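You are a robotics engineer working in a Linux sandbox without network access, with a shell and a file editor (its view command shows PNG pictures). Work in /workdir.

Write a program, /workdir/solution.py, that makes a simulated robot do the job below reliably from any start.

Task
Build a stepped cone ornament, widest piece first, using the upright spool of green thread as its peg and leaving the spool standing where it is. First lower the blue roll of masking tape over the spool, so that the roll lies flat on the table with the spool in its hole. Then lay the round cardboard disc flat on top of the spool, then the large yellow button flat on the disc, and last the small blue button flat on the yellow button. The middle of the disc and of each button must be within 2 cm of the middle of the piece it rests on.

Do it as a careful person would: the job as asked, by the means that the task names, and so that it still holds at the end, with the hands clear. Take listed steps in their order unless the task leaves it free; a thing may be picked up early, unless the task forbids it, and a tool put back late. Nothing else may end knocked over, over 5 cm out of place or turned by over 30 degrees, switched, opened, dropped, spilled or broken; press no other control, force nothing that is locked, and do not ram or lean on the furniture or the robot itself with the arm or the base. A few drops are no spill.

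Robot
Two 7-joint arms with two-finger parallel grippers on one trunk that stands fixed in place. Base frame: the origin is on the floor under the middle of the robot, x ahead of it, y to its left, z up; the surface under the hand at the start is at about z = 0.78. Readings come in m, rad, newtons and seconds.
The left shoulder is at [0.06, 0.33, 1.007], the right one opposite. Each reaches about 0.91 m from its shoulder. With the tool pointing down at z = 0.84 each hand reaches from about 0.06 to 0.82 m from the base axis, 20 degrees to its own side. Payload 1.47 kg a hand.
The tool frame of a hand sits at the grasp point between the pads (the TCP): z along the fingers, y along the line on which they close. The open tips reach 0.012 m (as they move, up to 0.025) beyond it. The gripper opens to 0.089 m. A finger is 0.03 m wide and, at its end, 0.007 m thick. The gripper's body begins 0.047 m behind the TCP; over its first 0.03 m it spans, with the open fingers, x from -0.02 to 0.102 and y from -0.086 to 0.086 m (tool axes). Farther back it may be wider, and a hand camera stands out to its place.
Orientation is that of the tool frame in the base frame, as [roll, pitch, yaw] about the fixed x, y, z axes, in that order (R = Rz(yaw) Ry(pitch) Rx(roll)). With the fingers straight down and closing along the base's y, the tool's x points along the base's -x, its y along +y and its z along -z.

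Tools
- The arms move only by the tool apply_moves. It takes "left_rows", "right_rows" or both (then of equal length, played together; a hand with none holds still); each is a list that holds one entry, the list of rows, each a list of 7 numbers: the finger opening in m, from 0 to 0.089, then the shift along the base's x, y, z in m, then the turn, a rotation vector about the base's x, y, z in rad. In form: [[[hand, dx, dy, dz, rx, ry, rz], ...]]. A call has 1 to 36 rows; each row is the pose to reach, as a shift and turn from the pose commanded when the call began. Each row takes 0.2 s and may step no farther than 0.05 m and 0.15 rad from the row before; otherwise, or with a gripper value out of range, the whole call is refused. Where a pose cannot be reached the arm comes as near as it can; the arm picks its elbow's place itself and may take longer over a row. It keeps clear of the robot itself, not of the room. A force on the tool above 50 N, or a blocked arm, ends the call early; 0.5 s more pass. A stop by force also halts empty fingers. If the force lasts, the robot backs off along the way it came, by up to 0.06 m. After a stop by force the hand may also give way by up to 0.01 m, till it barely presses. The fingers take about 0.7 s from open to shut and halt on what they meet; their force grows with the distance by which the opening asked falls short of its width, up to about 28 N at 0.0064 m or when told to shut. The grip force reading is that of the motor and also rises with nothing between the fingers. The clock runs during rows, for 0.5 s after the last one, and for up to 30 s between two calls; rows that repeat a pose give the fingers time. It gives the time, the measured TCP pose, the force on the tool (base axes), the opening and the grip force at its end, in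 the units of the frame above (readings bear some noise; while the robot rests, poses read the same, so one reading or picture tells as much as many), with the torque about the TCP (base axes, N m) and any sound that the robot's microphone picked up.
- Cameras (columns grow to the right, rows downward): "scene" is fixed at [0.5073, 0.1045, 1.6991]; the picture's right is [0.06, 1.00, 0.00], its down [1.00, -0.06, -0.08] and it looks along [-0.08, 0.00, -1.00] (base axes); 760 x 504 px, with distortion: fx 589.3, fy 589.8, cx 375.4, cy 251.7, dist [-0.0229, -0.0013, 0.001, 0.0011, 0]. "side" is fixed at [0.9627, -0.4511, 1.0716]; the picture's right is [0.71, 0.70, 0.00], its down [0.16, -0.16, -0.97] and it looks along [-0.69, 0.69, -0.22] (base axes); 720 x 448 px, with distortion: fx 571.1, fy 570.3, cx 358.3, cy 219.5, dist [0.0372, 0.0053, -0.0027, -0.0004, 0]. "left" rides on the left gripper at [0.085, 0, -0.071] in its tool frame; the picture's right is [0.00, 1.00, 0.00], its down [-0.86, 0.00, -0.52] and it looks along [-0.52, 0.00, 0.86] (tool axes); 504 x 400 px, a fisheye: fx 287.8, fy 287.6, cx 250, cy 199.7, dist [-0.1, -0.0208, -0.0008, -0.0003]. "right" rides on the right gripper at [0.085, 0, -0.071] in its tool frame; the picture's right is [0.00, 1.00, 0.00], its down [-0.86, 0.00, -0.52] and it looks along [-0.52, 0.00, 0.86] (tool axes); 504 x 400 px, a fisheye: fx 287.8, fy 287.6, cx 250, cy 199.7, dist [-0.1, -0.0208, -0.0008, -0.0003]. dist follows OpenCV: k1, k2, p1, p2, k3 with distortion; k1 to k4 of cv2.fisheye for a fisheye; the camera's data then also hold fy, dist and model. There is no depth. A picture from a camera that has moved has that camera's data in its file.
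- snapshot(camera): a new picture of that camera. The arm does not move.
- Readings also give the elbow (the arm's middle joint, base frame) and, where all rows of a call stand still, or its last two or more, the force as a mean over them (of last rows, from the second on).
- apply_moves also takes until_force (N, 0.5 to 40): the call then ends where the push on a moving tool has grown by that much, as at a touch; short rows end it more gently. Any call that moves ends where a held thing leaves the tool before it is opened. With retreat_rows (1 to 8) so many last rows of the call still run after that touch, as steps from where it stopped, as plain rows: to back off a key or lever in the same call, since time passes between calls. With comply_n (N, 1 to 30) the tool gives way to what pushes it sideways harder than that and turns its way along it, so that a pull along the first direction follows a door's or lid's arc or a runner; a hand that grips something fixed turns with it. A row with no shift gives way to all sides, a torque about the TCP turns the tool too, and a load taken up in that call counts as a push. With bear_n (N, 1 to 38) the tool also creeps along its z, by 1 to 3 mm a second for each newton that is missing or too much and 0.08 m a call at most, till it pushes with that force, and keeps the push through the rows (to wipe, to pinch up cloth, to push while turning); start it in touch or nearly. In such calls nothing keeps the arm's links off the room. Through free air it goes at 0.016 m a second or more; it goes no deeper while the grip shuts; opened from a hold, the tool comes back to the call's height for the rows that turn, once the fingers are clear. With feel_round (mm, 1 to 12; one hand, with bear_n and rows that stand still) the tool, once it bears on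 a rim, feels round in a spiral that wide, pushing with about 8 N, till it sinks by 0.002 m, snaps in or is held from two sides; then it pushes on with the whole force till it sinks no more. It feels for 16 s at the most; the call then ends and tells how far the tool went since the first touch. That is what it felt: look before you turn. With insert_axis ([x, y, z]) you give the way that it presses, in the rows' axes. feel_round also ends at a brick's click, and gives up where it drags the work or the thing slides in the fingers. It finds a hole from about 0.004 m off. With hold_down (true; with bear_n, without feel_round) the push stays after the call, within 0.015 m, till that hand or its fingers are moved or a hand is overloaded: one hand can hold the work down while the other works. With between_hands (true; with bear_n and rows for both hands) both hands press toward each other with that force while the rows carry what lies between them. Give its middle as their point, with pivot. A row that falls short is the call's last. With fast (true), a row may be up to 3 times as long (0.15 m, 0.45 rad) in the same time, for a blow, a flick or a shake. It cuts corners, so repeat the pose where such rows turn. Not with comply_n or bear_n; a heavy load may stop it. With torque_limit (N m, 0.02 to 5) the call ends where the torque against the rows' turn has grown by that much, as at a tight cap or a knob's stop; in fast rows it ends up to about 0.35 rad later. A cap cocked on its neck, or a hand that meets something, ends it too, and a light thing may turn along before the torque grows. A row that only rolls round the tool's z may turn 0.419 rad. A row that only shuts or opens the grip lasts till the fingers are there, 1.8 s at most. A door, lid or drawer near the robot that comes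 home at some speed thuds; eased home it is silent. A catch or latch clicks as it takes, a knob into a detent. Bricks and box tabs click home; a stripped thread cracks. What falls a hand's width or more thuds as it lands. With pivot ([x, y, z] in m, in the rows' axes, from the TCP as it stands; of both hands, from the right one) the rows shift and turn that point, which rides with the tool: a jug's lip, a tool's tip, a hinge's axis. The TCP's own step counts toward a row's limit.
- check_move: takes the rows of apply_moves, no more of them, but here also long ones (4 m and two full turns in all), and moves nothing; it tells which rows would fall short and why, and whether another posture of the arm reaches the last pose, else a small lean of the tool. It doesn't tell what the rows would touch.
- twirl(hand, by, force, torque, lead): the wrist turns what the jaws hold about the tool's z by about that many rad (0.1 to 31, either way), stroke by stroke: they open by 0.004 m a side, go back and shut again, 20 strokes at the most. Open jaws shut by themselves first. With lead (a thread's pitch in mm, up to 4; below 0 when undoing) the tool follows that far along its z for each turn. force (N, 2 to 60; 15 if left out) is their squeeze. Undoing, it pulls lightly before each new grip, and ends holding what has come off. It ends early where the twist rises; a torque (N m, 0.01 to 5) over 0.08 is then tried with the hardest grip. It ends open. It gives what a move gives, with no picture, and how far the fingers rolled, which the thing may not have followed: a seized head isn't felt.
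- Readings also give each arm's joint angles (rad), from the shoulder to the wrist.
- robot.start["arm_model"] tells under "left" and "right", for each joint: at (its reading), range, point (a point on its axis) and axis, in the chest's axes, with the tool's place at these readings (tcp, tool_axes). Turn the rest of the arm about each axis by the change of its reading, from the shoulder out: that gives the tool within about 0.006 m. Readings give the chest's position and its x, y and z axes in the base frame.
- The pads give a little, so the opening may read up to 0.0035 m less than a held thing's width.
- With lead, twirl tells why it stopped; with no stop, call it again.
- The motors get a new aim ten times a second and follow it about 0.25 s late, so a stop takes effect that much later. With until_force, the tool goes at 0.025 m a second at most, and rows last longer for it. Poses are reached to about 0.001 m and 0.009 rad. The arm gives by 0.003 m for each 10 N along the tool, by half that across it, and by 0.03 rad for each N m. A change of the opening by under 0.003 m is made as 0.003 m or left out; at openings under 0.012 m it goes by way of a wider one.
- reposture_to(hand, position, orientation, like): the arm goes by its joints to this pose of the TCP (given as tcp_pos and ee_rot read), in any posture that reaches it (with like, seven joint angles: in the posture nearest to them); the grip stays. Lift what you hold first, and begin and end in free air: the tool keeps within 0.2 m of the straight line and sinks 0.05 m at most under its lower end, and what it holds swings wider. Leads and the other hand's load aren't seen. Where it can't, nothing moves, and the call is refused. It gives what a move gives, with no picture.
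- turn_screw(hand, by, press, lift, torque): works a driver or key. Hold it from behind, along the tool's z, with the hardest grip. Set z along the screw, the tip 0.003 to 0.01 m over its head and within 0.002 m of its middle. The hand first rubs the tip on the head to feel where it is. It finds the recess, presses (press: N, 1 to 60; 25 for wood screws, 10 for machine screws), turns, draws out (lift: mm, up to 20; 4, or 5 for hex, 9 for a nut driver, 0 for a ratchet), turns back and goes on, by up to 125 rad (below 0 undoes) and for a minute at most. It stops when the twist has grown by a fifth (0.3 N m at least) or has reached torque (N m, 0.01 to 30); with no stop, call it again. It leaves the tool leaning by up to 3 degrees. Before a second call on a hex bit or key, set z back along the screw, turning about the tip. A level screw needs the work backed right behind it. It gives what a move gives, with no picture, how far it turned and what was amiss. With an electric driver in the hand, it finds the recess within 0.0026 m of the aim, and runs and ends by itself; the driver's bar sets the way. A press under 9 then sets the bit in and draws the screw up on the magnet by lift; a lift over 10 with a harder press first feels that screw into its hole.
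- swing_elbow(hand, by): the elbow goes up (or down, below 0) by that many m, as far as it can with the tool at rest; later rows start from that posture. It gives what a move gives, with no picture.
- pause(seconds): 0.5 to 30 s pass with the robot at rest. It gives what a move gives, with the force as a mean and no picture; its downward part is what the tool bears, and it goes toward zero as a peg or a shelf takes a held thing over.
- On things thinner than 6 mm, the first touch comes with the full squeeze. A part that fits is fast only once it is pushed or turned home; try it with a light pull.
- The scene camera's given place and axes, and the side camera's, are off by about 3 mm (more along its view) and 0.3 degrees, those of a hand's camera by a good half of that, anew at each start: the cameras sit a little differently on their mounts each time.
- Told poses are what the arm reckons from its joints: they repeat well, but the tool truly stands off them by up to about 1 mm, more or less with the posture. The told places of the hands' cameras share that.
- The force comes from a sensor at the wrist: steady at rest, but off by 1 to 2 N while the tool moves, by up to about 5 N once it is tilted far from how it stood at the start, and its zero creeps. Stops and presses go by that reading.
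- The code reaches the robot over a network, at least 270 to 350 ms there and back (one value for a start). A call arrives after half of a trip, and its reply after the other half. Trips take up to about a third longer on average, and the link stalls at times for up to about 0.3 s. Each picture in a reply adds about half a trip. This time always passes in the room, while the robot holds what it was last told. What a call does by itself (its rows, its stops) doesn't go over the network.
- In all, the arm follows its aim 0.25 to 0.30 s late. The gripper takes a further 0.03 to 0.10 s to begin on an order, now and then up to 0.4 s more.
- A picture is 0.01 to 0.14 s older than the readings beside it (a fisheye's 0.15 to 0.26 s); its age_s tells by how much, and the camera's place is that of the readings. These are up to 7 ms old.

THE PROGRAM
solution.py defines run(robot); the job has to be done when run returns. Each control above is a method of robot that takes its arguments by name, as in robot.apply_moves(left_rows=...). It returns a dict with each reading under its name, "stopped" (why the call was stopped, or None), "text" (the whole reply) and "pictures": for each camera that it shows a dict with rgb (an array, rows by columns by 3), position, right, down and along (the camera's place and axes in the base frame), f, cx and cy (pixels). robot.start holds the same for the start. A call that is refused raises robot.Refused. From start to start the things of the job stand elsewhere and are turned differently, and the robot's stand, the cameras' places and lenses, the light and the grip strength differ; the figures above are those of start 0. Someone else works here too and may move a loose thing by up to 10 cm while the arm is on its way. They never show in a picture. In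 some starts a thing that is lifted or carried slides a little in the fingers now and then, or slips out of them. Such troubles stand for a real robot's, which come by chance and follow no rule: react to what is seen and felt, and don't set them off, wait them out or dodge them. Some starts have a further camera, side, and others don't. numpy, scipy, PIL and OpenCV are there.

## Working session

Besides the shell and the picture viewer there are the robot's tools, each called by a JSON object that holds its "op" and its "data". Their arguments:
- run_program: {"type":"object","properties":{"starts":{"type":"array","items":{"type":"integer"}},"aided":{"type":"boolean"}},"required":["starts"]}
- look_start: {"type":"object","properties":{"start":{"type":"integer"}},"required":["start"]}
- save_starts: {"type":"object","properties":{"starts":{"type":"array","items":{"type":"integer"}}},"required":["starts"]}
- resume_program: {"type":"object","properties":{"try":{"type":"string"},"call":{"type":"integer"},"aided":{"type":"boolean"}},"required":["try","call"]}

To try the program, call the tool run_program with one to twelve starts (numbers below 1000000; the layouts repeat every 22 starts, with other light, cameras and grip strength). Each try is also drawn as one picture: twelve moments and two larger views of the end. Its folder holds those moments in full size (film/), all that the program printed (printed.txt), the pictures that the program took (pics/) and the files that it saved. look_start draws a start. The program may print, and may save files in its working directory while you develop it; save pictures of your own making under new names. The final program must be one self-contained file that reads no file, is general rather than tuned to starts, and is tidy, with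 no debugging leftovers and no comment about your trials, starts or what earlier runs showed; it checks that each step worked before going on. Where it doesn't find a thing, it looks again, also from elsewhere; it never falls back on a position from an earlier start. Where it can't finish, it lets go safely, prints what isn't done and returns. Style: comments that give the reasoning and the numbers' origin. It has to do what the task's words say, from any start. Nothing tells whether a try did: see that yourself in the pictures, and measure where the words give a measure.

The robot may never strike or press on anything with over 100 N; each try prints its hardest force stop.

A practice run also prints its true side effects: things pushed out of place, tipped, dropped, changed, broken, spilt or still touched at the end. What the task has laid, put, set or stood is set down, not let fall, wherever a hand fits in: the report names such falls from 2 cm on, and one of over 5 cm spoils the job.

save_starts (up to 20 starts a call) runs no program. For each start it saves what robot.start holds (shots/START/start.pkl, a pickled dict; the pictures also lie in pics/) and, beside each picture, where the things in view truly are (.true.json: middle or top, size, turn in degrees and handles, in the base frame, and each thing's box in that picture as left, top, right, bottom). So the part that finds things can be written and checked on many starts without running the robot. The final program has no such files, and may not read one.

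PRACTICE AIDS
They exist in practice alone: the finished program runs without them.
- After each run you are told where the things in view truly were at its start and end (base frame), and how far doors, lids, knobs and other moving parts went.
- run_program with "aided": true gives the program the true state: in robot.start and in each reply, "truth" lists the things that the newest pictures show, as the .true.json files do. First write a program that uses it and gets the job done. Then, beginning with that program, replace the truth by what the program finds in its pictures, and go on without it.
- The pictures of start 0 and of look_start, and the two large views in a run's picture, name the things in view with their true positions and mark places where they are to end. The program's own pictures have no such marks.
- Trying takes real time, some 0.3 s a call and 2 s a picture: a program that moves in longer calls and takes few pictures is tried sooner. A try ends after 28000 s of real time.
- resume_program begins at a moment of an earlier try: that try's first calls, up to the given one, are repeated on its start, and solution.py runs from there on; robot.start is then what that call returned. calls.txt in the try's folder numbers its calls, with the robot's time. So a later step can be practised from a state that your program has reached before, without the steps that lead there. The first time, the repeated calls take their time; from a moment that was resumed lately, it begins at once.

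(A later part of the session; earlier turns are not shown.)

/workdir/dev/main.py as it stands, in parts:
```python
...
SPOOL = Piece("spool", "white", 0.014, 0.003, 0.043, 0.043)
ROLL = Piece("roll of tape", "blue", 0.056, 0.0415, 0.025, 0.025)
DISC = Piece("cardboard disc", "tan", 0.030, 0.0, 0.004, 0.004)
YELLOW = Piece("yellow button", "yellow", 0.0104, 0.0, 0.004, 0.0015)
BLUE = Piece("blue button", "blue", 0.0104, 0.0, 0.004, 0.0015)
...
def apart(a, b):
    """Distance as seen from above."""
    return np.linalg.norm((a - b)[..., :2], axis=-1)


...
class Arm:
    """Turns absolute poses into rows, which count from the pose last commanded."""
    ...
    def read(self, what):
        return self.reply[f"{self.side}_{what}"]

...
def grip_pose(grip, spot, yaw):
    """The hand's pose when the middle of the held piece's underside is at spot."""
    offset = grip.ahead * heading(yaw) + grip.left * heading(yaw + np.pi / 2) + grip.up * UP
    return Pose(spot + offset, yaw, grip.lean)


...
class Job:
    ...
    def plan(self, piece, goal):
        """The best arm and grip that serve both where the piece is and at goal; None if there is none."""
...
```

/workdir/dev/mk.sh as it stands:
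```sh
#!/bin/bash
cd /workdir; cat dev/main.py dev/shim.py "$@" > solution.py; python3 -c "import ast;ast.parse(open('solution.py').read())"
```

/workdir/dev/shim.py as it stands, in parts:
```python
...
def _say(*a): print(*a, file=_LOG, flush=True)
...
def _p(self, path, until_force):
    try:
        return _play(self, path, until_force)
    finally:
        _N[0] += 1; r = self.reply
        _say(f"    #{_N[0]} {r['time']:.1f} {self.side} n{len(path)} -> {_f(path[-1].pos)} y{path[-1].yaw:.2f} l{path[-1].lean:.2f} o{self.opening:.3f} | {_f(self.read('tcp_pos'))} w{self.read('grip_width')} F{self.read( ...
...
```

{"op": "run_program", "data": {"starts": [4,6,9,11,12,13,14,15], "aided": true}}

```text
start 4: the program ran to its end; ended at 166 s after 85 calls; force stops 0; side effects: none; picture: runs/010_start4/film.png
truly, at the start (base frame, m): masking tape middle [0.493, 0.233, 0.792], turned -91.0 degrees; marble table top [0.785, 0.0, 0.78], turned -90.0 degrees; cardboard disc middle [0.449, -0.106, 0.782], turned -164.0 degrees; thread spool middle [0.546, 0.07, 0.801], turned -90.0 degrees; button middle [0.505, -0.224, 0.782], turned 164.0 degrees; button middle [0.582, -0.021, 0.782], turned -113.0 degrees; wide blue brush middle [0.665, 0.37, 0.786], turned -88.0 degrees; thin red brush middle [0.7, 0.36, 0.783], turned -82.0 degrees
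truly, at the end (base frame, m): masking tape middle [0.547, 0.068, 0.792], turned -106.0 degrees; marble table top [0.785, 0.0, 0.78], turned -90.0 degrees; cardboard disc middle [0.547, 0.069, 0.825], turned -144.0 degrees; thread spool middle [0.546, 0.07, 0.801], turned -90.0 degrees; button middle [0.547, 0.07, 0.829], turned -170.0 degrees; button middle [0.548, 0.07, 0.832], turned -107.0 degrees
The ornament is built.

start 6: the program ran to its end; ended at 173 s after 94 calls; force stops 0; side effects: none; picture: runs/010_start6/film.png
truly, at the start (base frame, m): masking tape middle [0.543, 0.223, 0.792], turned -25.0 degrees; marble table top [0.785, -0.1, 0.78], turned -90.0 degrees; cardboard disc middle [0.459, -0.231, 0.782], turned 0.0 degrees; thread spool middle [0.672, -0.141, 0.801], turned -90.0 degrees; button middle [0.613, -0.248, 0.782], turned 1.0 degrees; button middle [0.527, -0.041, 0.782], turned 132.0 degrees; wide blue brush middle [0.665, 0.27, 0.786], turned -88.0 degrees; thin red brush middle [0.7, 0.26, 0.783], turned -82.0 degrees; red paint pot middle [0.78, 0.17, 0.802], turned -90.0 degrees; button middle [0.695, -0.362, 0.782], turned -90.0 degrees; button middle [0.678, -0.435, 0.782], turned 51.0 degrees; red paint cap middle [0.815, 0.225, 0.785], turned -90.0 degrees; button middle [0.669, -0.472, 0.782], turned 98.0 degrees
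truly, at the end (base frame, m): masking tape middle [0.675, -0.142, 0.792], turned 2.0 degrees; marble table top [0.785, -0.1, 0.78], turned -90.0 degrees; cardboard disc middle [0.673, -0.141, 0.825], turned 4.0 degrees; thread spool middle [0.672, -0.141, 0.801], turned -90.0 degrees; button middle [0.673, -0.14, 0.829], turned 11.0 degrees; button middle [0.674, -0.14, 0.832], turned 120.0 degrees
truly, parts that move: glue gun trigger turns from 0 (shut) to 24 (open) degrees: -0 at the start, -0 to -0 on the way, -0 at the end; loaded hot glue stick slides from 0 (shut) to 46 (open) mm: 0 at the start, 0 to 0 on the way, 0 at the end
The blue button slipped out of the fingers.
The ornament is built.

start 9: the program ran to its end; ended at 153 s after 81 calls; force stops 0; side effects: none; picture: runs/010_start9/film.png
truly, at the start (base frame, m): masking tape middle [0.494, 0.127, 0.792], turned 111.0 degrees; marble table top [0.785, 0.0, 0.78], turned -90.0 degrees; cardboard disc middle [0.497, -0.104, 0.782], turned -64.0 degrees; thread spool middle [0.651, -0.034, 0.801], turned -90.0 degrees; button middle [0.564, -0.203, 0.782], turned 88.0 degrees; button middle [0.544, 0.034, 0.782], turned -134.0 degrees; wide blue brush middle [0.665, 0.37, 0.786], turned -88.0 degrees; button middle [0.695, -0.262, 0.782], turned -90.0 degrees; button middle [0.678, -0.335, 0.782], turned 51.0 degrees; thin red brush middle [0.7, 0.36, 0.783], turned -82.0 degrees; button middle [0.669, -0.372, 0.782], turned 98.0 degrees; red paint pot middle [0.78, 0.27, 0.802], turned -90.0 degrees
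truly, at the end (base frame, m): masking tape middle [0.653, -0.034, 0.792], turned 91.0 degrees; marble table top [0.785, 0.0, 0.78], turned -90.0 degrees; cardboard disc middle [0.651, -0.032, 0.825], turned -64.0 degrees; thread spool middle [0.651, -0.034, 0.801], turned -90.0 degrees; button middle [0.651, -0.03, 0.829], turned 100.0 degrees; button middle [0.654, -0.032, 0.832], turned -144.0 degrees
truly, parts that move: glue gun trigger turns from 0 (shut) to 24 (open) degrees: -0 at the start, -0 to -0 on the way, -0 at the end; loaded hot glue stick slides from 0 (shut) to 46 (open) mm: 0 at the start, 0 to 0 on the way, 0 at the end
The ornament is built.

start 11: the program ran to its end; ended at 174 s after 90 calls; force stops 0; side effects: none; picture: runs/010_start11/film.png
truly, at the start (base frame, m): masking tape middle [0.543, 0.215, 0.792], turned -71.0 degrees; marble table top [0.785, 0.0, 0.78], turned -90.0 degrees; cardboard disc middle [0.473, -0.135, 0.782], turned -45.0 degrees; thread spool middle [0.632, 0.068, 0.801], turned -90.0 degrees; button middle [0.631, -0.166, 0.782], turned 54.0 degrees; button middle [0.441, 0.039, 0.782], turned -13.0 degrees; button middle [0.695, -0.262, 0.782], turned -90.0 degrees; button middle [0.678, -0.335, 0.782], turned 51.0 degrees; button middle [0.669, -0.372, 0.782], turned 98.0 degrees; drip tile middle [0.77, -0.345, 0.783], turned -82.0 degrees
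truly, at the end (base frame, m): masking tape middle [0.633, 0.069, 0.792], turned -82.0 degrees; marble table top [0.785, 0.0, 0.78], turned -90.0 degrees; cardboard disc middle [0.632, 0.067, 0.825], turned 3.0 degrees; thread spool middle [0.632, 0.068, 0.801], turned -90.0 degrees; button middle [0.632, 0.068, 0.829], turned 72.0 degrees; button middle [0.633, 0.068, 0.832], turned 0.0 degrees
truly, parts that move: glue gun trigger turns from 0 (shut) to 24 (open) degrees: -0 at the start, -0 to -0 on the way, -0 at the end; loaded hot glue stick slides from 0 (shut) to 46 (open) mm: 0 at the start, 0 to 0 on the way, 0 at the end
The ornament is built.

start 12: the program ran to its end; ended at 174 s after 85 calls; force stops 0; side effects: none; picture: runs/010_start12/film.png
truly, at the start (base frame, m): masking tape middle [0.63, 0.148, 0.792], turned 94.0 degrees; marble table top [0.735, 0.0, 0.78], turned -90.0 degrees; cardboard disc middle [0.473, -0.089, 0.782], turned 62.0 degrees; thread spool middle [0.608, -0.052, 0.801], turned -90.0 degrees; button middle [0.498, 0.005, 0.782], turned -66.0 degrees; button middle [0.478, 0.041, 0.782], turned -76.0 degrees; wide blue brush middle [0.615, 0.37, 0.786], turned -88.0 degrees; button middle [0.645, -0.262, 0.782], turned -90.0 degrees; button middle [0.628, -0.335, 0.782], turned 51.0 degrees; thin red brush middle [0.65, 0.36, 0.783], turned -82.0 degrees; button middle [0.619, -0.372, 0.782], turned 98.0 degrees; red paint pot middle [0.73, 0.27, 0.802], turned -90.0 degrees; crayon middle [0.615, -0.47, 0.784], turned -90.0 degrees
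truly, at the end (base frame, m): masking tape middle [0.608, -0.052, 0.792], turned 78.0 degrees; marble table top [0.735, 0.0, 0.78], turned -90.0 degrees; cardboard disc middle [0.609, -0.052, 0.825], turned 59.0 degrees; thread spool middle [0.608, -0.052, 0.801], turned -90.0 degrees; button middle [0.61, -0.05, 0.829], turned -64.0 degrees; button middle [0.611, -0.051, 0.832], turned -90.0 degrees; crayon middle [0.615, -0.47, 0.784], turned -90.0 degrees; eraser middle [0.62, -0.57, 0.786], turned -90.0 degrees; wide blue brush middle [0.615, 0.37, 0.786], turned -88.0 degrees; button middle [0.619, -0.372, 0.782], turned 98.0 degrees; button middle [0.628, -0.335, 0.782], turned 51.0 degrees
truly, parts that move: loaded hot glue stick slides from 0 (shut) to 46 (open) mm: 0 at the start, 0 to 0 on the way, 0 at the end; glue gun trigger turns from 0 (shut) to 24 (open) degrees: -0 at the start, -0 to -0 on the way, -0 at the end
The ornament is built.

start 13: the program ran to its end; ended at 182 s after 107 calls; force stops 0; side effects: none; picture: runs/010_start13/film.png
truly, at the start (base frame, m): masking tape middle [0.518, 0.195, 0.792], turned 132.0 degrees; marble table top [0.785, 0.05, 0.78], turned -90.0 degrees; cardboard disc middle [0.562, -0.014, 0.782], turned -22.0 degrees; thread spool middle [0.699, 0.077, 0.801], turned -90.0 degrees; button middle [0.533, -0.081, 0.782], turned 25.0 degrees; button middle [0.45, 0.052, 0.782], turned -107.0 degrees; wide blue brush middle [0.665, 0.42, 0.786], turned -88.0 degrees; button middle [0.695, -0.212, 0.782], turned -90.0 degrees; button middle [0.678, -0.285, 0.782], turned 51.0 degrees; thin red brush middle [0.7, 0.41, 0.783], turned -82.0 degrees; button middle [0.669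, -0.322, 0.782], turned 98.0 degrees; red paint pot middle [0.78, 0.32, 0.802], turned -90.0 degrees; crayon middle [0.665, -0.42, 0.784], turned -90.0 degrees; drip tile middle [0.77, -0.295, 0.783], turned -82.0 degrees
truly, at the end (base frame, m): masking tape middle [0.698, 0.076, 0.792], turned 125.0 degrees; marble table top [0.785, 0.05, 0.78], turned -90.0 degrees; cardboard disc middle [0.702, 0.079, 0.825], turned -10.0 degrees; thread spool middle [0.699, 0.077, 0.801], turned -90.0 degrees; button middle [0.703, 0.079, 0.829], turned 59.0 degrees; button middle [0.704, 0.08, 0.832], turned -93.0 degrees
The cardboard disc slipped out of the fingers.
The cardboard disc slipped out of the fingers.
The ornament is built.

start 14: the program ran to its end; ended at 149 s after 81 calls; force stops 0; side effects: none; picture: runs/010_start14/film.png
truly, at the start (base frame, m): masking tape middle [0.51, 0.111, 0.792], turned -175.0 degrees; marble table top [0.735, 0.05, 0.78], turned -90.0 degrees; cardboard disc middle [0.387, 0.008, 0.782], turned -173.0 degrees; thread spool middle [0.692, 0.089, 0.801], turned -90.0 degrees; button middle [0.557, -0.026, 0.782], turned -4.0 degrees; button middle [0.571, 0.247, 0.782], turned 171.0 degrees; wide blue brush middle [0.615, 0.42, 0.786], turned -88.0 degrees; thin red brush middle [0.65, 0.41, 0.783], turned -82.0 degrees; button middle [0.645, -0.212, 0.782], turned -90.0 degrees; red paint pot middle [0.73, 0.32, 0.802], turned -90.0 degrees; button middle [0.628, -0.285, 0.782], turned 51.0 degrees
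truly, at the end (base frame, m): masking tape middle [0.693, 0.089, 0.792], turned -171.0 degrees; marble table top [0.735, 0.05, 0.78], turned -90.0 degrees; cardboard disc middle [0.694, 0.089, 0.825], turned -153.0 degrees; thread spool middle [0.692, 0.089, 0.801], turned -90.0 degrees; button middle [0.695, 0.089, 0.829], turned 11.0 degrees; button middle [0.695, 0.088, 0.832], turned 160.0 degrees; eraser middle [0.62, -0.52, 0.786], turned -90.0 degrees; crayon middle [0.615, -0.42, 0.784], turned -90.0 degrees; wide blue brush middle [0.615, 0.42, 0.786], turned -88.0 degrees; button middle [0.619, -0.322, 0.782], turned 98.0 degrees; thin red brush middle [0.65, 0.41, 0.783], turned -82.0 degrees
truly, parts that move: loaded hot glue stick slides from 0 (shut) to 46 (open) mm: 0 at the start, 0 to 0 on the way, 0 at the end; glue gun trigger turns from 0 (shut) to 24 (open) degrees: -0 at the start, -0 to -0 on the way, -0 at the end
The ornament is built.

start 15: the program ran to its end; ended at 166 s after 88 calls; force stops 0; side effects: none; picture: runs/010_start15/film.png
truly, at the start (base frame, m): masking tape middle [0.549, 0.311, 0.792], turned 50.0 degrees; marble table top [0.785, 0.0, 0.78], turned -90.0 degrees; cardboard disc middle [0.552, -0.116, 0.782], turned 17.0 degrees; thread spool middle [0.718, 0.082, 0.801], turned -90.0 degrees; button middle [0.582, -0.211, 0.782], turned -158.0 degrees; button middle [0.51, 0.004, 0.782], turned 82.0 degrees; wide blue brush middle [0.665, 0.37, 0.786], turned -88.0 degrees; thin red brush middle [0.7, 0.36, 0.783], turned -82.0 degrees; red paint pot middle [0.78, 0.27, 0.802], turned -90.0 degrees
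truly, at the end (base frame, m): masking tape middle [0.717, 0.082, 0.792], turned 19.0 degrees; marble table top [0.785, 0.0, 0.78], turned -90.0 degrees; cardboard disc middle [0.72, 0.082, 0.825], turned 39.0 degrees; thread spool middle [0.718, 0.082, 0.801], turned -90.0 degrees; button middle [0.721, 0.083, 0.829], turned -133.0 degrees; button middle [0.721, 0.085, 0.832], turned 118.0 degrees
truly, parts that move: loaded hot glue stick slides from 0 (shut) to 46 (open) mm: 0 at the start, 0 to 0 on the way, 0 at the end
The ornament is built.
```

{"op": "run_program", "data": {"starts": [16,17,18,19,20,21,28,32,34,38], "aided": true}}

```text
start 16: the program ran to its end; ended at 166 s after 88 calls; force stops 0; side effects: none; picture: runs/011_start16/film.png
truly, at the start (base frame, m): masking tape middle [0.491, 0.269, 0.792], turned 158.0 degrees; marble table top [0.785, 0.0, 0.78], turned -90.0 degrees; cardboard disc middle [0.493, -0.112, 0.782], turned 155.0 degrees; thread spool middle [0.746, 0.086, 0.801], turned -90.0 degrees; button middle [0.576, -0.07, 0.782], turned -170.0 degrees; button middle [0.477, 0.023, 0.782], turned 138.0 degrees; wide blue brush middle [0.665, 0.37, 0.786], turned -88.0 degrees; thin red brush middle [0.7, 0.36, 0.783], turned -82.0 degrees; red paint pot middle [0.78, 0.27, 0.802], turned -90.0 degrees; red paint cap middle [0.815, 0.325, 0.785], turned -90.0 degrees; brush water glass middle [0.8, 0.45, 0.826], turned -90.0 degrees; sponge middle [0.71, 0.57, 0.796]
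truly, at the end (base frame, m): masking tape middle [0.746, 0.086, 0.792], turned 102.0 degrees; marble table top [0.785, 0.0, 0.78], turned -90.0 degrees; cardboard disc middle [0.747, 0.086, 0.825], turned 142.0 degrees; thread spool middle [0.746, 0.086, 0.801], turned -90.0 degrees; button middle [0.748, 0.087, 0.829], turned -151.0 degrees; button middle [0.748, 0.088, 0.832], turned 155.0 degrees
The ornament is built.

start 17: the program ran to its end; ended at 180 s after 85 calls; force stops 0; side effects: none; picture: runs/011_start17/film.png
truly, at the start (base frame, m): masking tape middle [0.64, 0.105, 0.792], turned -174.0 degrees; marble table top [0.735, 0.0, 0.78], turned -90.0 degrees; cardboard disc middle [0.436, -0.122, 0.782], turned -166.0 degrees; thread spool middle [0.55, 0.026, 0.801], turned -90.0 degrees; button middle [0.56, -0.139, 0.782], turned -41.0 degrees; button middle [0.346, 0.07, 0.782], turned -23.0 degrees; button middle [0.645, -0.262, 0.782], turned -90.0 degrees; wide blue brush middle [0.615, 0.37, 0.786], turned -88.0 degrees; button middle [0.628, -0.335, 0.782], turned 51.0 degrees; thin red brush middle [0.65, 0.36, 0.783], turned -82.0 degrees; button middle [0.619, -0.372, 0.782], turned 98.0 degrees; red paint pot middle [0.73, 0.27, 0.802], turned -90.0 degrees; drip tile middle [0.72, -0.345, 0.783], turned -82.0 degrees; crayon middle [0.615, -0.47, 0.784], turned -90.0 degrees; red paint cap middle [0.765, 0.325, 0.785], turned -90.0 degrees
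truly, at the end (base frame, m): masking tape middle [0.55, 0.025, 0.792], turned 176.0 degrees; marble table top [0.735, 0.0, 0.78], turned -90.0 degrees; cardboard disc middle [0.552, 0.025, 0.825], turned -148.0 degrees; thread spool middle [0.55, 0.026, 0.801], turned -90.0 degrees; button middle [0.552, 0.026, 0.829], turned -26.0 degrees; button middle [0.552, 0.026, 0.832], turned -42.0 degrees; crayon middle [0.615, -0.47, 0.784], turned -90.0 degrees; eraser middle [0.62, -0.57, 0.786], turned -90.0 degrees; button middle [0.619, -0.372, 0.782], turned 98.0 degrees; wide blue brush middle [0.615, 0.37, 0.786], turned -88.0 degrees; button middle [0.628, -0.335, 0.782], turned 51.0 degrees
truly, parts that move: loaded hot glue stick slides from 0 (shut) to 46 (open) mm: 0 at the start, 0 to 0 on the way, 0 at the end
The ornament is built.

start 18: the program ran to its end; ended at 159 s after 83 calls; force stops 0; side effects: none; picture: runs/011_start18/film.png
truly, at the start (base frame, m): masking tape middle [0.517, 0.211, 0.792], turned -180.0 degrees; marble table top [0.785, -0.1, 0.78], turned -90.0 degrees; cardboard disc middle [0.574, -0.122, 0.782], turned 58.0 degrees; thread spool middle [0.457, -0.149, 0.801], turned -90.0 degrees; button middle [0.599, -0.193, 0.782], turned -78.0 degrees; button middle [0.576, -0.021, 0.782], turned 13.0 degrees; button middle [0.695, -0.362, 0.782], turned -90.0 degrees; wide blue brush middle [0.665, 0.27, 0.786], turned -88.0 degrees; button middle [0.678, -0.435, 0.782], turned 51.0 degrees; button middle [0.669, -0.472, 0.782], turned 98.0 degrees; thin red brush middle [0.7, 0.26, 0.783], turned -82.0 degrees; red paint pot middle [0.78, 0.17, 0.802], turned -90.0 degrees; drip tile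 middle [0.77, -0.445, 0.783], turned -82.0 degrees; crayon middle [0.665, -0.57, 0.784], turned -90.0 degrees
truly, at the end (base frame, m): masking tape middle [0.456, -0.151, 0.792], turned 145.0 degrees; marble table top [0.785, -0.1, 0.78], turned -90.0 degrees; cardboard disc middle [0.459, -0.148, 0.825], turned 61.0 degrees; thread spool middle [0.457, -0.149, 0.801], turned -90.0 degrees; button middle [0.459, -0.147, 0.829], turned -68.0 degrees; button middle [0.461, -0.147, 0.832], turned 7.0 degrees
The ornament is built.

start 19: the program ran to its end; ended at 167 s after 88 calls; force stops 0; side effects: none; picture: runs/011_start19/film.png
truly, at the start (base frame, m): masking tape middle [0.286, 0.119, 0.792], turned 1.0 degrees; marble table top [0.585, -0.1, 0.78], turned -90.0 degrees; cardboard disc middle [0.355, -0.131, 0.782], turned 20.0 degrees; thread spool middle [0.652, -0.054, 0.801], turned -90.0 degrees; button middle [0.326, -0.074, 0.782], turned 82.0 degrees; button middle [0.443, -0.021, 0.782], turned -84.0 degrees; wide blue brush middle [0.465, 0.27, 0.786], turned -88.0 degrees; thin red brush middle [0.5, 0.26, 0.783], turned -82.0 degrees; red paint pot middle [0.58, 0.17, 0.802], turned -90.0 degrees; button middle [0.495, -0.362, 0.782], turned -90.0 degrees; red paint cap middle [0.615, 0.225, 0.785], turned -90.0 degrees; button middle [0.478, -0.435, 0.782], turned 51.0 degrees; brush water glass middle [0.6, 0.35, 0.826], turned -90.0 degrees; button middle [0.469, -0.472, 0.782], turned 98.0 degrees
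truly, at the end (base frame, m): masking tape middle [0.653, -0.055, 0.792], turned -37.0 degrees; marble table top [0.585, -0.1, 0.78], turned -90.0 degrees; cardboard disc middle [0.653, -0.054, 0.825], turned 8.0 degrees; thread spool middle [0.652, -0.054, 0.801], turned -90.0 degrees; button middle [0.655, -0.055, 0.829], turned 63.0 degrees; button middle [0.657, -0.056, 0.832], turned -98.0 degrees; button middle [0.469, -0.472, 0.782], turned 98.0 degrees; button middle [0.478, -0.435, 0.782], turned 51.0 degrees; crayon middle [0.465, -0.57, 0.784], turned -90.0 degrees; sponge middle [0.51, 0.47, 0.796]; loaded hot glue stick middle [0.57, -0.617, 0.884], slid to 0.0 (shut 0.0, open 0.046); button middle [0.495, -0.362, 0.782], turned -90.0 degrees; sanding block middle [0.51, 0.61, 0.795], turned -90.0 degrees; hot glue gun middle [0.57, -0.57, 0.832], turned 90.0 degrees; eraser middle [0.47, -0.67, 0.786], turned -90.0 degrees; glue gun trigger middle [0.57, -0.564, 0.815], turned to -0.0 degrees (shut 0.0, open 24.0)
truly, parts that move: loaded hot glue stick slides from 0 (shut) to 46 (open) mm: 0 at the start, 0 to 0 on the way, 0 at the end; glue gun trigger turns from 0 (shut) to 24 (open) degrees: -0 at the start, -0 to -0 on the way, -0 at the end
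The ornament is built.

start 20: the program ran to its end; ended at 160 s after 88 calls; force stops 0; side effects: none; picture: runs/011_start20/film.png
truly, at the start (base frame, m): masking tape middle [0.514, 0.238, 0.792], turned 86.0 degrees; marble table top [0.735, 0.05, 0.78], turned -90.0 degrees; cardboard disc middle [0.522, -0.05, 0.782], turned 112.0 degrees; thread spool middle [0.663, 0.017, 0.801], turned -90.0 degrees; button middle [0.487, 0.016, 0.782], turned -7.0 degrees; button middle [0.486, 0.105, 0.782], turned -172.0 degrees; wide blue brush middle [0.615, 0.42, 0.786], turned -88.0 degrees; thin red brush middle [0.65, 0.41, 0.783], turned -82.0 degrees; red paint pot middle [0.73, 0.32, 0.802], turned -90.0 degrees; button middle [0.645, -0.212, 0.782], turned -90.0 degrees; button middle [0.628, -0.285, 0.782], turned 51.0 degrees; button middle [0.619, -0.322, 0.782], turned 98.0 degrees
truly, at the end (base frame, m): masking tape middle [0.664, 0.016, 0.792], turned 46.0 degrees; marble table top [0.735, 0.05, 0.78], turned -90.0 degrees; cardboard disc middle [0.664, 0.016, 0.825], turned 124.0 degrees; thread spool middle [0.663, 0.017, 0.801], turned -90.0 degrees; button middle [0.664, 0.017, 0.829], turned 1.0 degrees; button middle [0.665, 0.017, 0.832], turned -172.0 degrees; eraser middle [0.62, -0.52, 0.786], turned -90.0 degrees; crayon middle [0.615, -0.42, 0.784], turned -90.0 degrees; wide blue brush middle [0.615, 0.42, 0.786], turned -88.0 degrees; button middle [0.619, -0.322, 0.782], turned 98.0 degrees; thin red brush middle [0.65, 0.41, 0.783], turned -82.0 degrees
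truly, parts that move: loaded hot glue stick slides from 0 (shut) to 46 (open) mm: 0 at the start, 0 to 0 on the way, 0 at the end
The ornament is built.

start 21: the program ran to its end; ended at 147 s after 81 calls; force stops 0; side effects: none; picture: runs/011_start21/film.png
truly, at the start (base frame, m): masking tape middle [0.728, 0.193, 0.792], turned 163.0 degrees; marble table top [0.735, 0.05, 0.78], turned -90.0 degrees; cardboard disc middle [0.406, -0.102, 0.782], turned 158.0 degrees; thread spool middle [0.585, 0.057, 0.801], turned -90.0 degrees; button middle [0.453, -0.013, 0.782], turned 88.0 degrees; button middle [0.4, 0.028, 0.782], turned -89.0 degrees; button middle [0.645, -0.212, 0.782], turned -90.0 degrees; button middle [0.628, -0.285, 0.782], turned 51.0 degrees; button middle [0.619, -0.322, 0.782], turned 98.0 degrees; wide blue brush middle [0.615, 0.42, 0.786], turned -88.0 degrees; thin red brush middle [0.65, 0.41, 0.783], turned -82.0 degrees; drip tile middle [0.72, -0.295, 0.783], turned -82.0 degrees; red paint pot middle [0.73, 0.32, 0.802], turned -90.0 degrees; crayon middle [0.615, -0.42, 0.784], turned -90.0 degrees; hot glue gun middle [0.72, -0.42, 0.832], turned 90.0 degrees; glue gun trigger middle [0.72, -0.414, 0.815], turned to -0.0 degrees (shut 0.0, open 24.0)
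truly, at the end (base frame, m): masking tape middle [0.585, 0.056, 0.792], turned 149.0 degrees; marble table top [0.735, 0.05, 0.78], turned -90.0 degrees; cardboard disc middle [0.586, 0.056, 0.825], turned -179.0 degrees; thread spool middle [0.585, 0.057, 0.801], turned -90.0 degrees; button middle [0.587, 0.058, 0.829], turned 102.0 degrees; button middle [0.587, 0.059, 0.832], turned -76.0 degrees; eraser middle [0.62, -0.52, 0.786], turned -90.0 degrees; crayon middle [0.615, -0.42, 0.784], turned -90.0 degrees; wide blue brush middle [0.615, 0.42, 0.786], turned -88.0 degrees; button middle [0.619, -0.322, 0.782], turned 98.0 degrees; thin red brush middle [0.65, 0.41, 0.783], turned -82.0 degrees
truly, parts that move: glue gun trigger turns from 0 (shut) to 24 (open) degrees: -0 at the start, -0 to -0 on the way, -0 at the end; loaded hot glue stick slides from 0 (shut) to 46 (open) mm: 0 at the start, 0 to 0 on the way, 0 at the end
The ornament is built.

start 28: the program ran to its end; ended at 178 s after 98 calls; force stops 0; side effects: none; picture: runs/011_start28/film.png
truly, at the start (base frame, m): masking tape middle [0.543, 0.223, 0.792], turned -25.0 degrees; marble table top [0.785, -0.1, 0.78], turned -90.0 degrees; cardboard disc middle [0.459, -0.231, 0.782], turned 0.0 degrees; thread spool middle [0.672, -0.141, 0.801], turned -90.0 degrees; button middle [0.613, -0.248, 0.782], turned 1.0 degrees; button middle [0.527, -0.041, 0.782], turned 132.0 degrees; wide blue brush middle [0.665, 0.27, 0.786], turned -88.0 degrees; thin red brush middle [0.7, 0.26, 0.783], turned -82.0 degrees; red paint pot middle [0.78, 0.17, 0.802], turned -90.0 degrees; button middle [0.695, -0.362, 0.782], turned -90.0 degrees
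truly, at the end (base frame, m): masking tape middle [0.673, -0.143, 0.792], turned -13.0 degrees; marble table top [0.785, -0.1, 0.78], turned -90.0 degrees; cardboard disc middle [0.671, -0.141, 0.825], turned 43.0 degrees; thread spool middle [0.672, -0.141, 0.801], turned -90.0 degrees; button middle [0.671, -0.141, 0.829], turned 40.0 degrees; button middle [0.672, -0.141, 0.832], turned 148.0 degrees
truly, parts that move: glue gun trigger turns from 0 (shut) to 24 (open) degrees: -0 at the start, -0 to -0 on the way, -0 at the end; loaded hot glue stick slides from 0 (shut) to 46 (open) mm: 0 at the start, 0 to 0 on the way, 0 at the end
The cardboard disc slipped out of the fingers.
The ornament is built.

start 32: the program ran to its end; ended at 170 s after 88 calls; force stops 0; side effects: none; picture: runs/011_start32/film.png
truly, at the start (base frame, m): masking tape middle [0.596, 0.021, 0.792], turned 150.0 degrees; marble table top [0.785, 0.05, 0.78], turned -90.0 degrees; cardboard disc middle [0.469, -0.005, 0.782], turned -76.0 degrees; thread spool middle [0.593, 0.136, 0.801], turned -90.0 degrees; button middle [0.413, 0.003, 0.782], turned -118.0 degrees; button middle [0.426, 0.079, 0.782], turned -125.0 degrees; button middle [0.695, -0.212, 0.782], turned -90.0 degrees; button middle [0.678, -0.285, 0.782], turned 51.0 degrees; button middle [0.669, -0.322, 0.782], turned 98.0 degrees; wide blue brush middle [0.665, 0.42, 0.786], turned -88.0 degrees; drip tile middle [0.77, -0.295, 0.783], turned -82.0 degrees; crayon middle [0.665, -0.42, 0.784], turned -90.0 degrees; thin red brush middle [0.7, 0.41, 0.783], turned -82.0 degrees
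truly, at the end (base frame, m): masking tape middle [0.595, 0.135, 0.792], turned 160.0 degrees; marble table top [0.785, 0.05, 0.78], turned -90.0 degrees; cardboard disc middle [0.595, 0.136, 0.825], turned -31.0 degrees; thread spool middle [0.593, 0.136, 0.801], turned -90.0 degrees; button middle [0.595, 0.137, 0.829], turned -155.0 degrees; button middle [0.596, 0.138, 0.832], turned -111.0 degrees
truly, parts that move: glue gun trigger turns from 0 (shut) to 24 (open) degrees: -0 at the start, -0 to -0 on the way, -0 at the end
The ornament is built.

start 34: the program ran to its end; ended at 176 s after 85 calls; force stops 0; side effects: none; picture: runs/011_start34/film.png
truly, at the start (base frame, m): masking tape middle [0.63, 0.148, 0.792], turned 94.0 degrees; marble table top [0.735, 0.0, 0.78], turned -90.0 degrees; cardboard disc middle [0.473, -0.089, 0.782], turned 62.0 degrees; thread spool middle [0.608, -0.052, 0.801], turned -90.0 degrees; button middle [0.498, 0.005, 0.782], turned -66.0 degrees; button middle [0.478, 0.041, 0.782], turned -76.0 degrees; button middle [0.645, -0.262, 0.782], turned -90.0 degrees; button middle [0.628, -0.335, 0.782], turned 51.0 degrees; button middle [0.619, -0.372, 0.782], turned 98.0 degrees; drip tile middle [0.72, -0.345, 0.783], turned -82.0 degrees; crayon middle [0.615, -0.47, 0.784], turned -90.0 degrees; sponge middle [0.66, 0.57, 0.796]; sanding block middle [0.66, 0.71, 0.795], turned -90.0 degrees; hot glue gun middle [0.72, -0.47, 0.832], turned 90.0 degrees
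truly, at the end (base frame, m): masking tape middle [0.607, -0.053, 0.792], turned 74.0 degrees; marble table top [0.735, 0.0, 0.78], turned -90.0 degrees; cardboard disc middle [0.609, -0.052, 0.825], turned 59.0 degrees; thread spool middle [0.608, -0.052, 0.801], turned -90.0 degrees; button middle [0.61, -0.052, 0.829], turned -64.0 degrees; button middle [0.611, -0.052, 0.832], turned -91.0 degrees; crayon middle [0.615, -0.47, 0.784], turned -90.0 degrees; eraser middle [0.62, -0.57, 0.786], turned -90.0 degrees; wide blue brush middle [0.615, 0.37, 0.786], turned -88.0 degrees; button middle [0.619, -0.372, 0.782], turned 98.0 degrees; button middle [0.628, -0.335, 0.782], turned 51.0 degrees; sponge middle [0.66, 0.57, 0.796]
truly, parts that move: loaded hot glue stick slides from 0 (shut) to 46 (open) mm: 0 at the start, 0 to 0 on the way, 0 at the end; glue gun trigger turns from 0 (shut) to 24 (open) degrees: -0 at the start, -0 to -0 on the way, -0 at the end
The ornament is built.

start 38: the program ran to its end; ended at 152 s after 81 calls; force stops 0; side effects: none; picture: runs/011_start38/film.png
truly, at the start (base frame, m): masking tape middle [0.491, 0.269, 0.792], turned 158.0 degrees; marble table top [0.785, 0.0, 0.78], turned -90.0 degrees; cardboard disc middle [0.493, -0.112, 0.782], turned 155.0 degrees; thread spool middle [0.746, 0.086, 0.801], turned -90.0 degrees; button middle [0.576, -0.07, 0.782], turned -170.0 degrees; button middle [0.477, 0.023, 0.782], turned 138.0 degrees; button middle [0.695, -0.262, 0.782], turned -90.0 degrees; wide blue brush middle [0.665, 0.37, 0.786], turned -88.0 degrees; button middle [0.678, -0.335, 0.782], turned 51.0 degrees; button middle [0.669, -0.372, 0.782], turned 98.0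 degrees; thin red brush middle [0.7, 0.36, 0.783], turned -82.0 degrees; red paint pot middle [0.78, 0.27, 0.802], turned -90.0 degrees
truly, at the end (base frame, m): masking tape middle [0.744, 0.085, 0.792], turned 103.0 degrees; marble table top [0.785, 0.0, 0.78], turned -90.0 degrees; cardboard disc middle [0.747, 0.086, 0.825], turned -179.0 degrees; thread spool middle [0.746, 0.086, 0.801], turned -90.0 degrees; button middle [0.748, 0.086, 0.829], turned -151.0 degrees; button middle [0.747, 0.087, 0.832], turned 155.0 degrees
The ornament is built.
```

```bash
cd /workdir && cat > dev/an.py <<'E'
"""one line per try: what happened besides the plain four transfers"""
import sys,glob,re
for d in sorted(sum((glob.glob(f'/workdir/runs/{a}*') for a in sys.argv[1:]),[]),key=lambda d:(d.split('/')[-1][:3],int(d.split('start')[-1]))):
    ev=[]; n=0; rest=[]; cal=''; looks=0
    for l in open(d+'/trace.txt'):
        m=re.match(r'\s+#(\d+)',l)
        if m: n=m.group(1)
        w=l.split()
        if 'held thing left' in l: ev.append(f'#{n} SLIP')
        elif m and ' OUT' in l: ev.append(f'#{n} OUT')
        elif m and 'stopped' in l and 'as much as' not in l: ev.append(f'#{n} STOP '+l.split('stopped')[1][:60])
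        if w[0] in('pick','recheck','lower','examine') and ' False' in l: ev.append(f'#{n} {w[0]}-{w[1][:4]}-no')
        if w[0]=='hindrance' and w[1]!='None': ev.append(f'#{n} hind-{w[1]}')
        if w[0]=='transfer' and 'aside' in l: ev.append(f'#{n} aside-{w[1][:4]}')
        if w[0]=='lower': rest.append(round(1000*float(w[w.index('rest')+1]),1))
        if w[0]=='note': looks+=1
        if w[0]=='examine':
            cal=l[l.index('cal'):].split('(')[0].strip()
            if looks>1: ev.append(f'#{n} {looks}looks-{w[1][:4]}')
            looks=0
        if w[0]=='***': ev.append(f'#{n} '+' '.join(w[1:]))
    print(d.split('/')[-1],n,cal,rest,'; '.join(ev[:25]))
E
python3 dev/an.py 010 011
```

```text
010_start4 85 cal [1, 2] [-0.5, 0.8, -0.4, -0.5] 
010_start6 94 cal [1, 4] [3.1, -0.0, -0.4, -1.0] #71 SLIP
010_start9 81 cal [1, 7] [0.3, 1.2, 0.6, 0.3] 
010_start11 90 cal [4, 2] [-0.8, -0.2, 0.2, -1.5] #29 recheck-card-no; #29 pick-card-no
010_start12 85 cal [1, 6] [0.1, 0.8, -0.9, -0.5] 
010_start13 107 cal [8, 0] [1.6, 0.9, 0.2, -0.5] #35 SLIP; #48 SLIP
010_start14 81 cal [9, 1] [-0.2, 0.7, 0.3, -0.4] 
010_start15 88 cal [8, 1] [0.1, 0.8, 0.2, -0.2] #65 recheck-blue-no; #65 pick-blue-no
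011_start16 88 cal [7, 1] [0.4, 1.0, 0.3, -0.3] #29 recheck-card-no; #29 pick-card-no
011_start17 85 cal [5, 2] [0.1, 0.5, -0.2, -0.6] 
011_start18 83 cal [1, 4] [-0.5, 0.2, -0.2, -0.9] 
011_start19 88 cal [1, 8] [0.6, 0.9, 0.1, -0.3] #29 recheck-card-no; #29 pick-card-no
011_start20 88 cal [9, 1] [0.0, 0.5, 0.4, -0.4] #12 recheck-roll-no; #12 pick-roll-no
011_start21 81 cal [7, 1] [0.0, 0.6, 0.2, -0.6] 
011_start28 98 cal [1, 7] [5.1, -0.2, -0.5, -1.3] #39 SLIP
011_start32 88 cal [4, 1] [0.2, 0.7, 0.5, -0.2] #29 recheck-card-no; #29 pick-card-no
011_start34 85 cal [1, 5] [0.7, -0.0, -0.1, -1.1] 
011_start38 81 cal [7, 1] [0.1, 0.5, -0.1, -0.6] 
```

```bash
cd /workdir && cat > dev/drop.py <<'E'


# ===== development shim: deliberate drops on the last stretch to the stack =====
_DROPS = dict(zip((ROLL, DISC, YELLOW, BLUE), @COUNTS@))
_RNG = [None]
_move = Arm.move
_los = Job.lay_on_stack
def _lay(self, piece, plan):
    if _RNG[0] is None:
        _RNG[0] = np.random.default_rng(int(abs(self.robot.start["pictures"]["scene"]["position"][0]) * 1e5) + @SEED@)
    if _DROPS[piece] <= 0:
        return _los(self, piece, plan)
    def move(arm, *poses, **k):
        if k.get("step") == 0.025:
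            _DROPS[piece] -= 1
            Arm.move = _move
            f = _RNG[0].uniform(@RANGE@)
            p = poses[0]._replace(pos=arm.pose.pos + f * (poses[0].pos - arm.pose.pos))
            _move(arm, p, **k)
            under = p.pos - grip_pose(plan.grip, np.zeros(3), p.yaw).pos
            _say("  ***", f"DROP-{piece.name[:4]}@{1000 * apart(under, self.at[SPOOL].centre):.0f}")
            arm.held_width = None
            _move(arm, p, opening=arm.read("grip_width") + (0.012 if piece is ROLL else 0.005))
            raise Slipped
        return _move(arm, *poses, **k)
    Arm.move = move
    try:
        return _los(self, piece, plan)
    finally:
        Arm.move = _move
Job.lay_on_stack = _lay
print = lambda *a, _p=print: None if "slipped" in a[0] else _p(*a)
E
cat > dev/mkdrop.sh <<'E'
#!/bin/bash
# counts seed range
cd /workdir; sed "s/@COUNTS@/($1)/; s/@SEED@/$2/; s/@RANGE@/${3:-0, 0.95}/" dev/drop.py > /tmp/drop.py; dev/mk.sh /tmp/drop.py
E
chmod +x dev/mkdrop.sh; dev/mkdrop.sh 0,3,0,0 1
```

```text
(no output)
```

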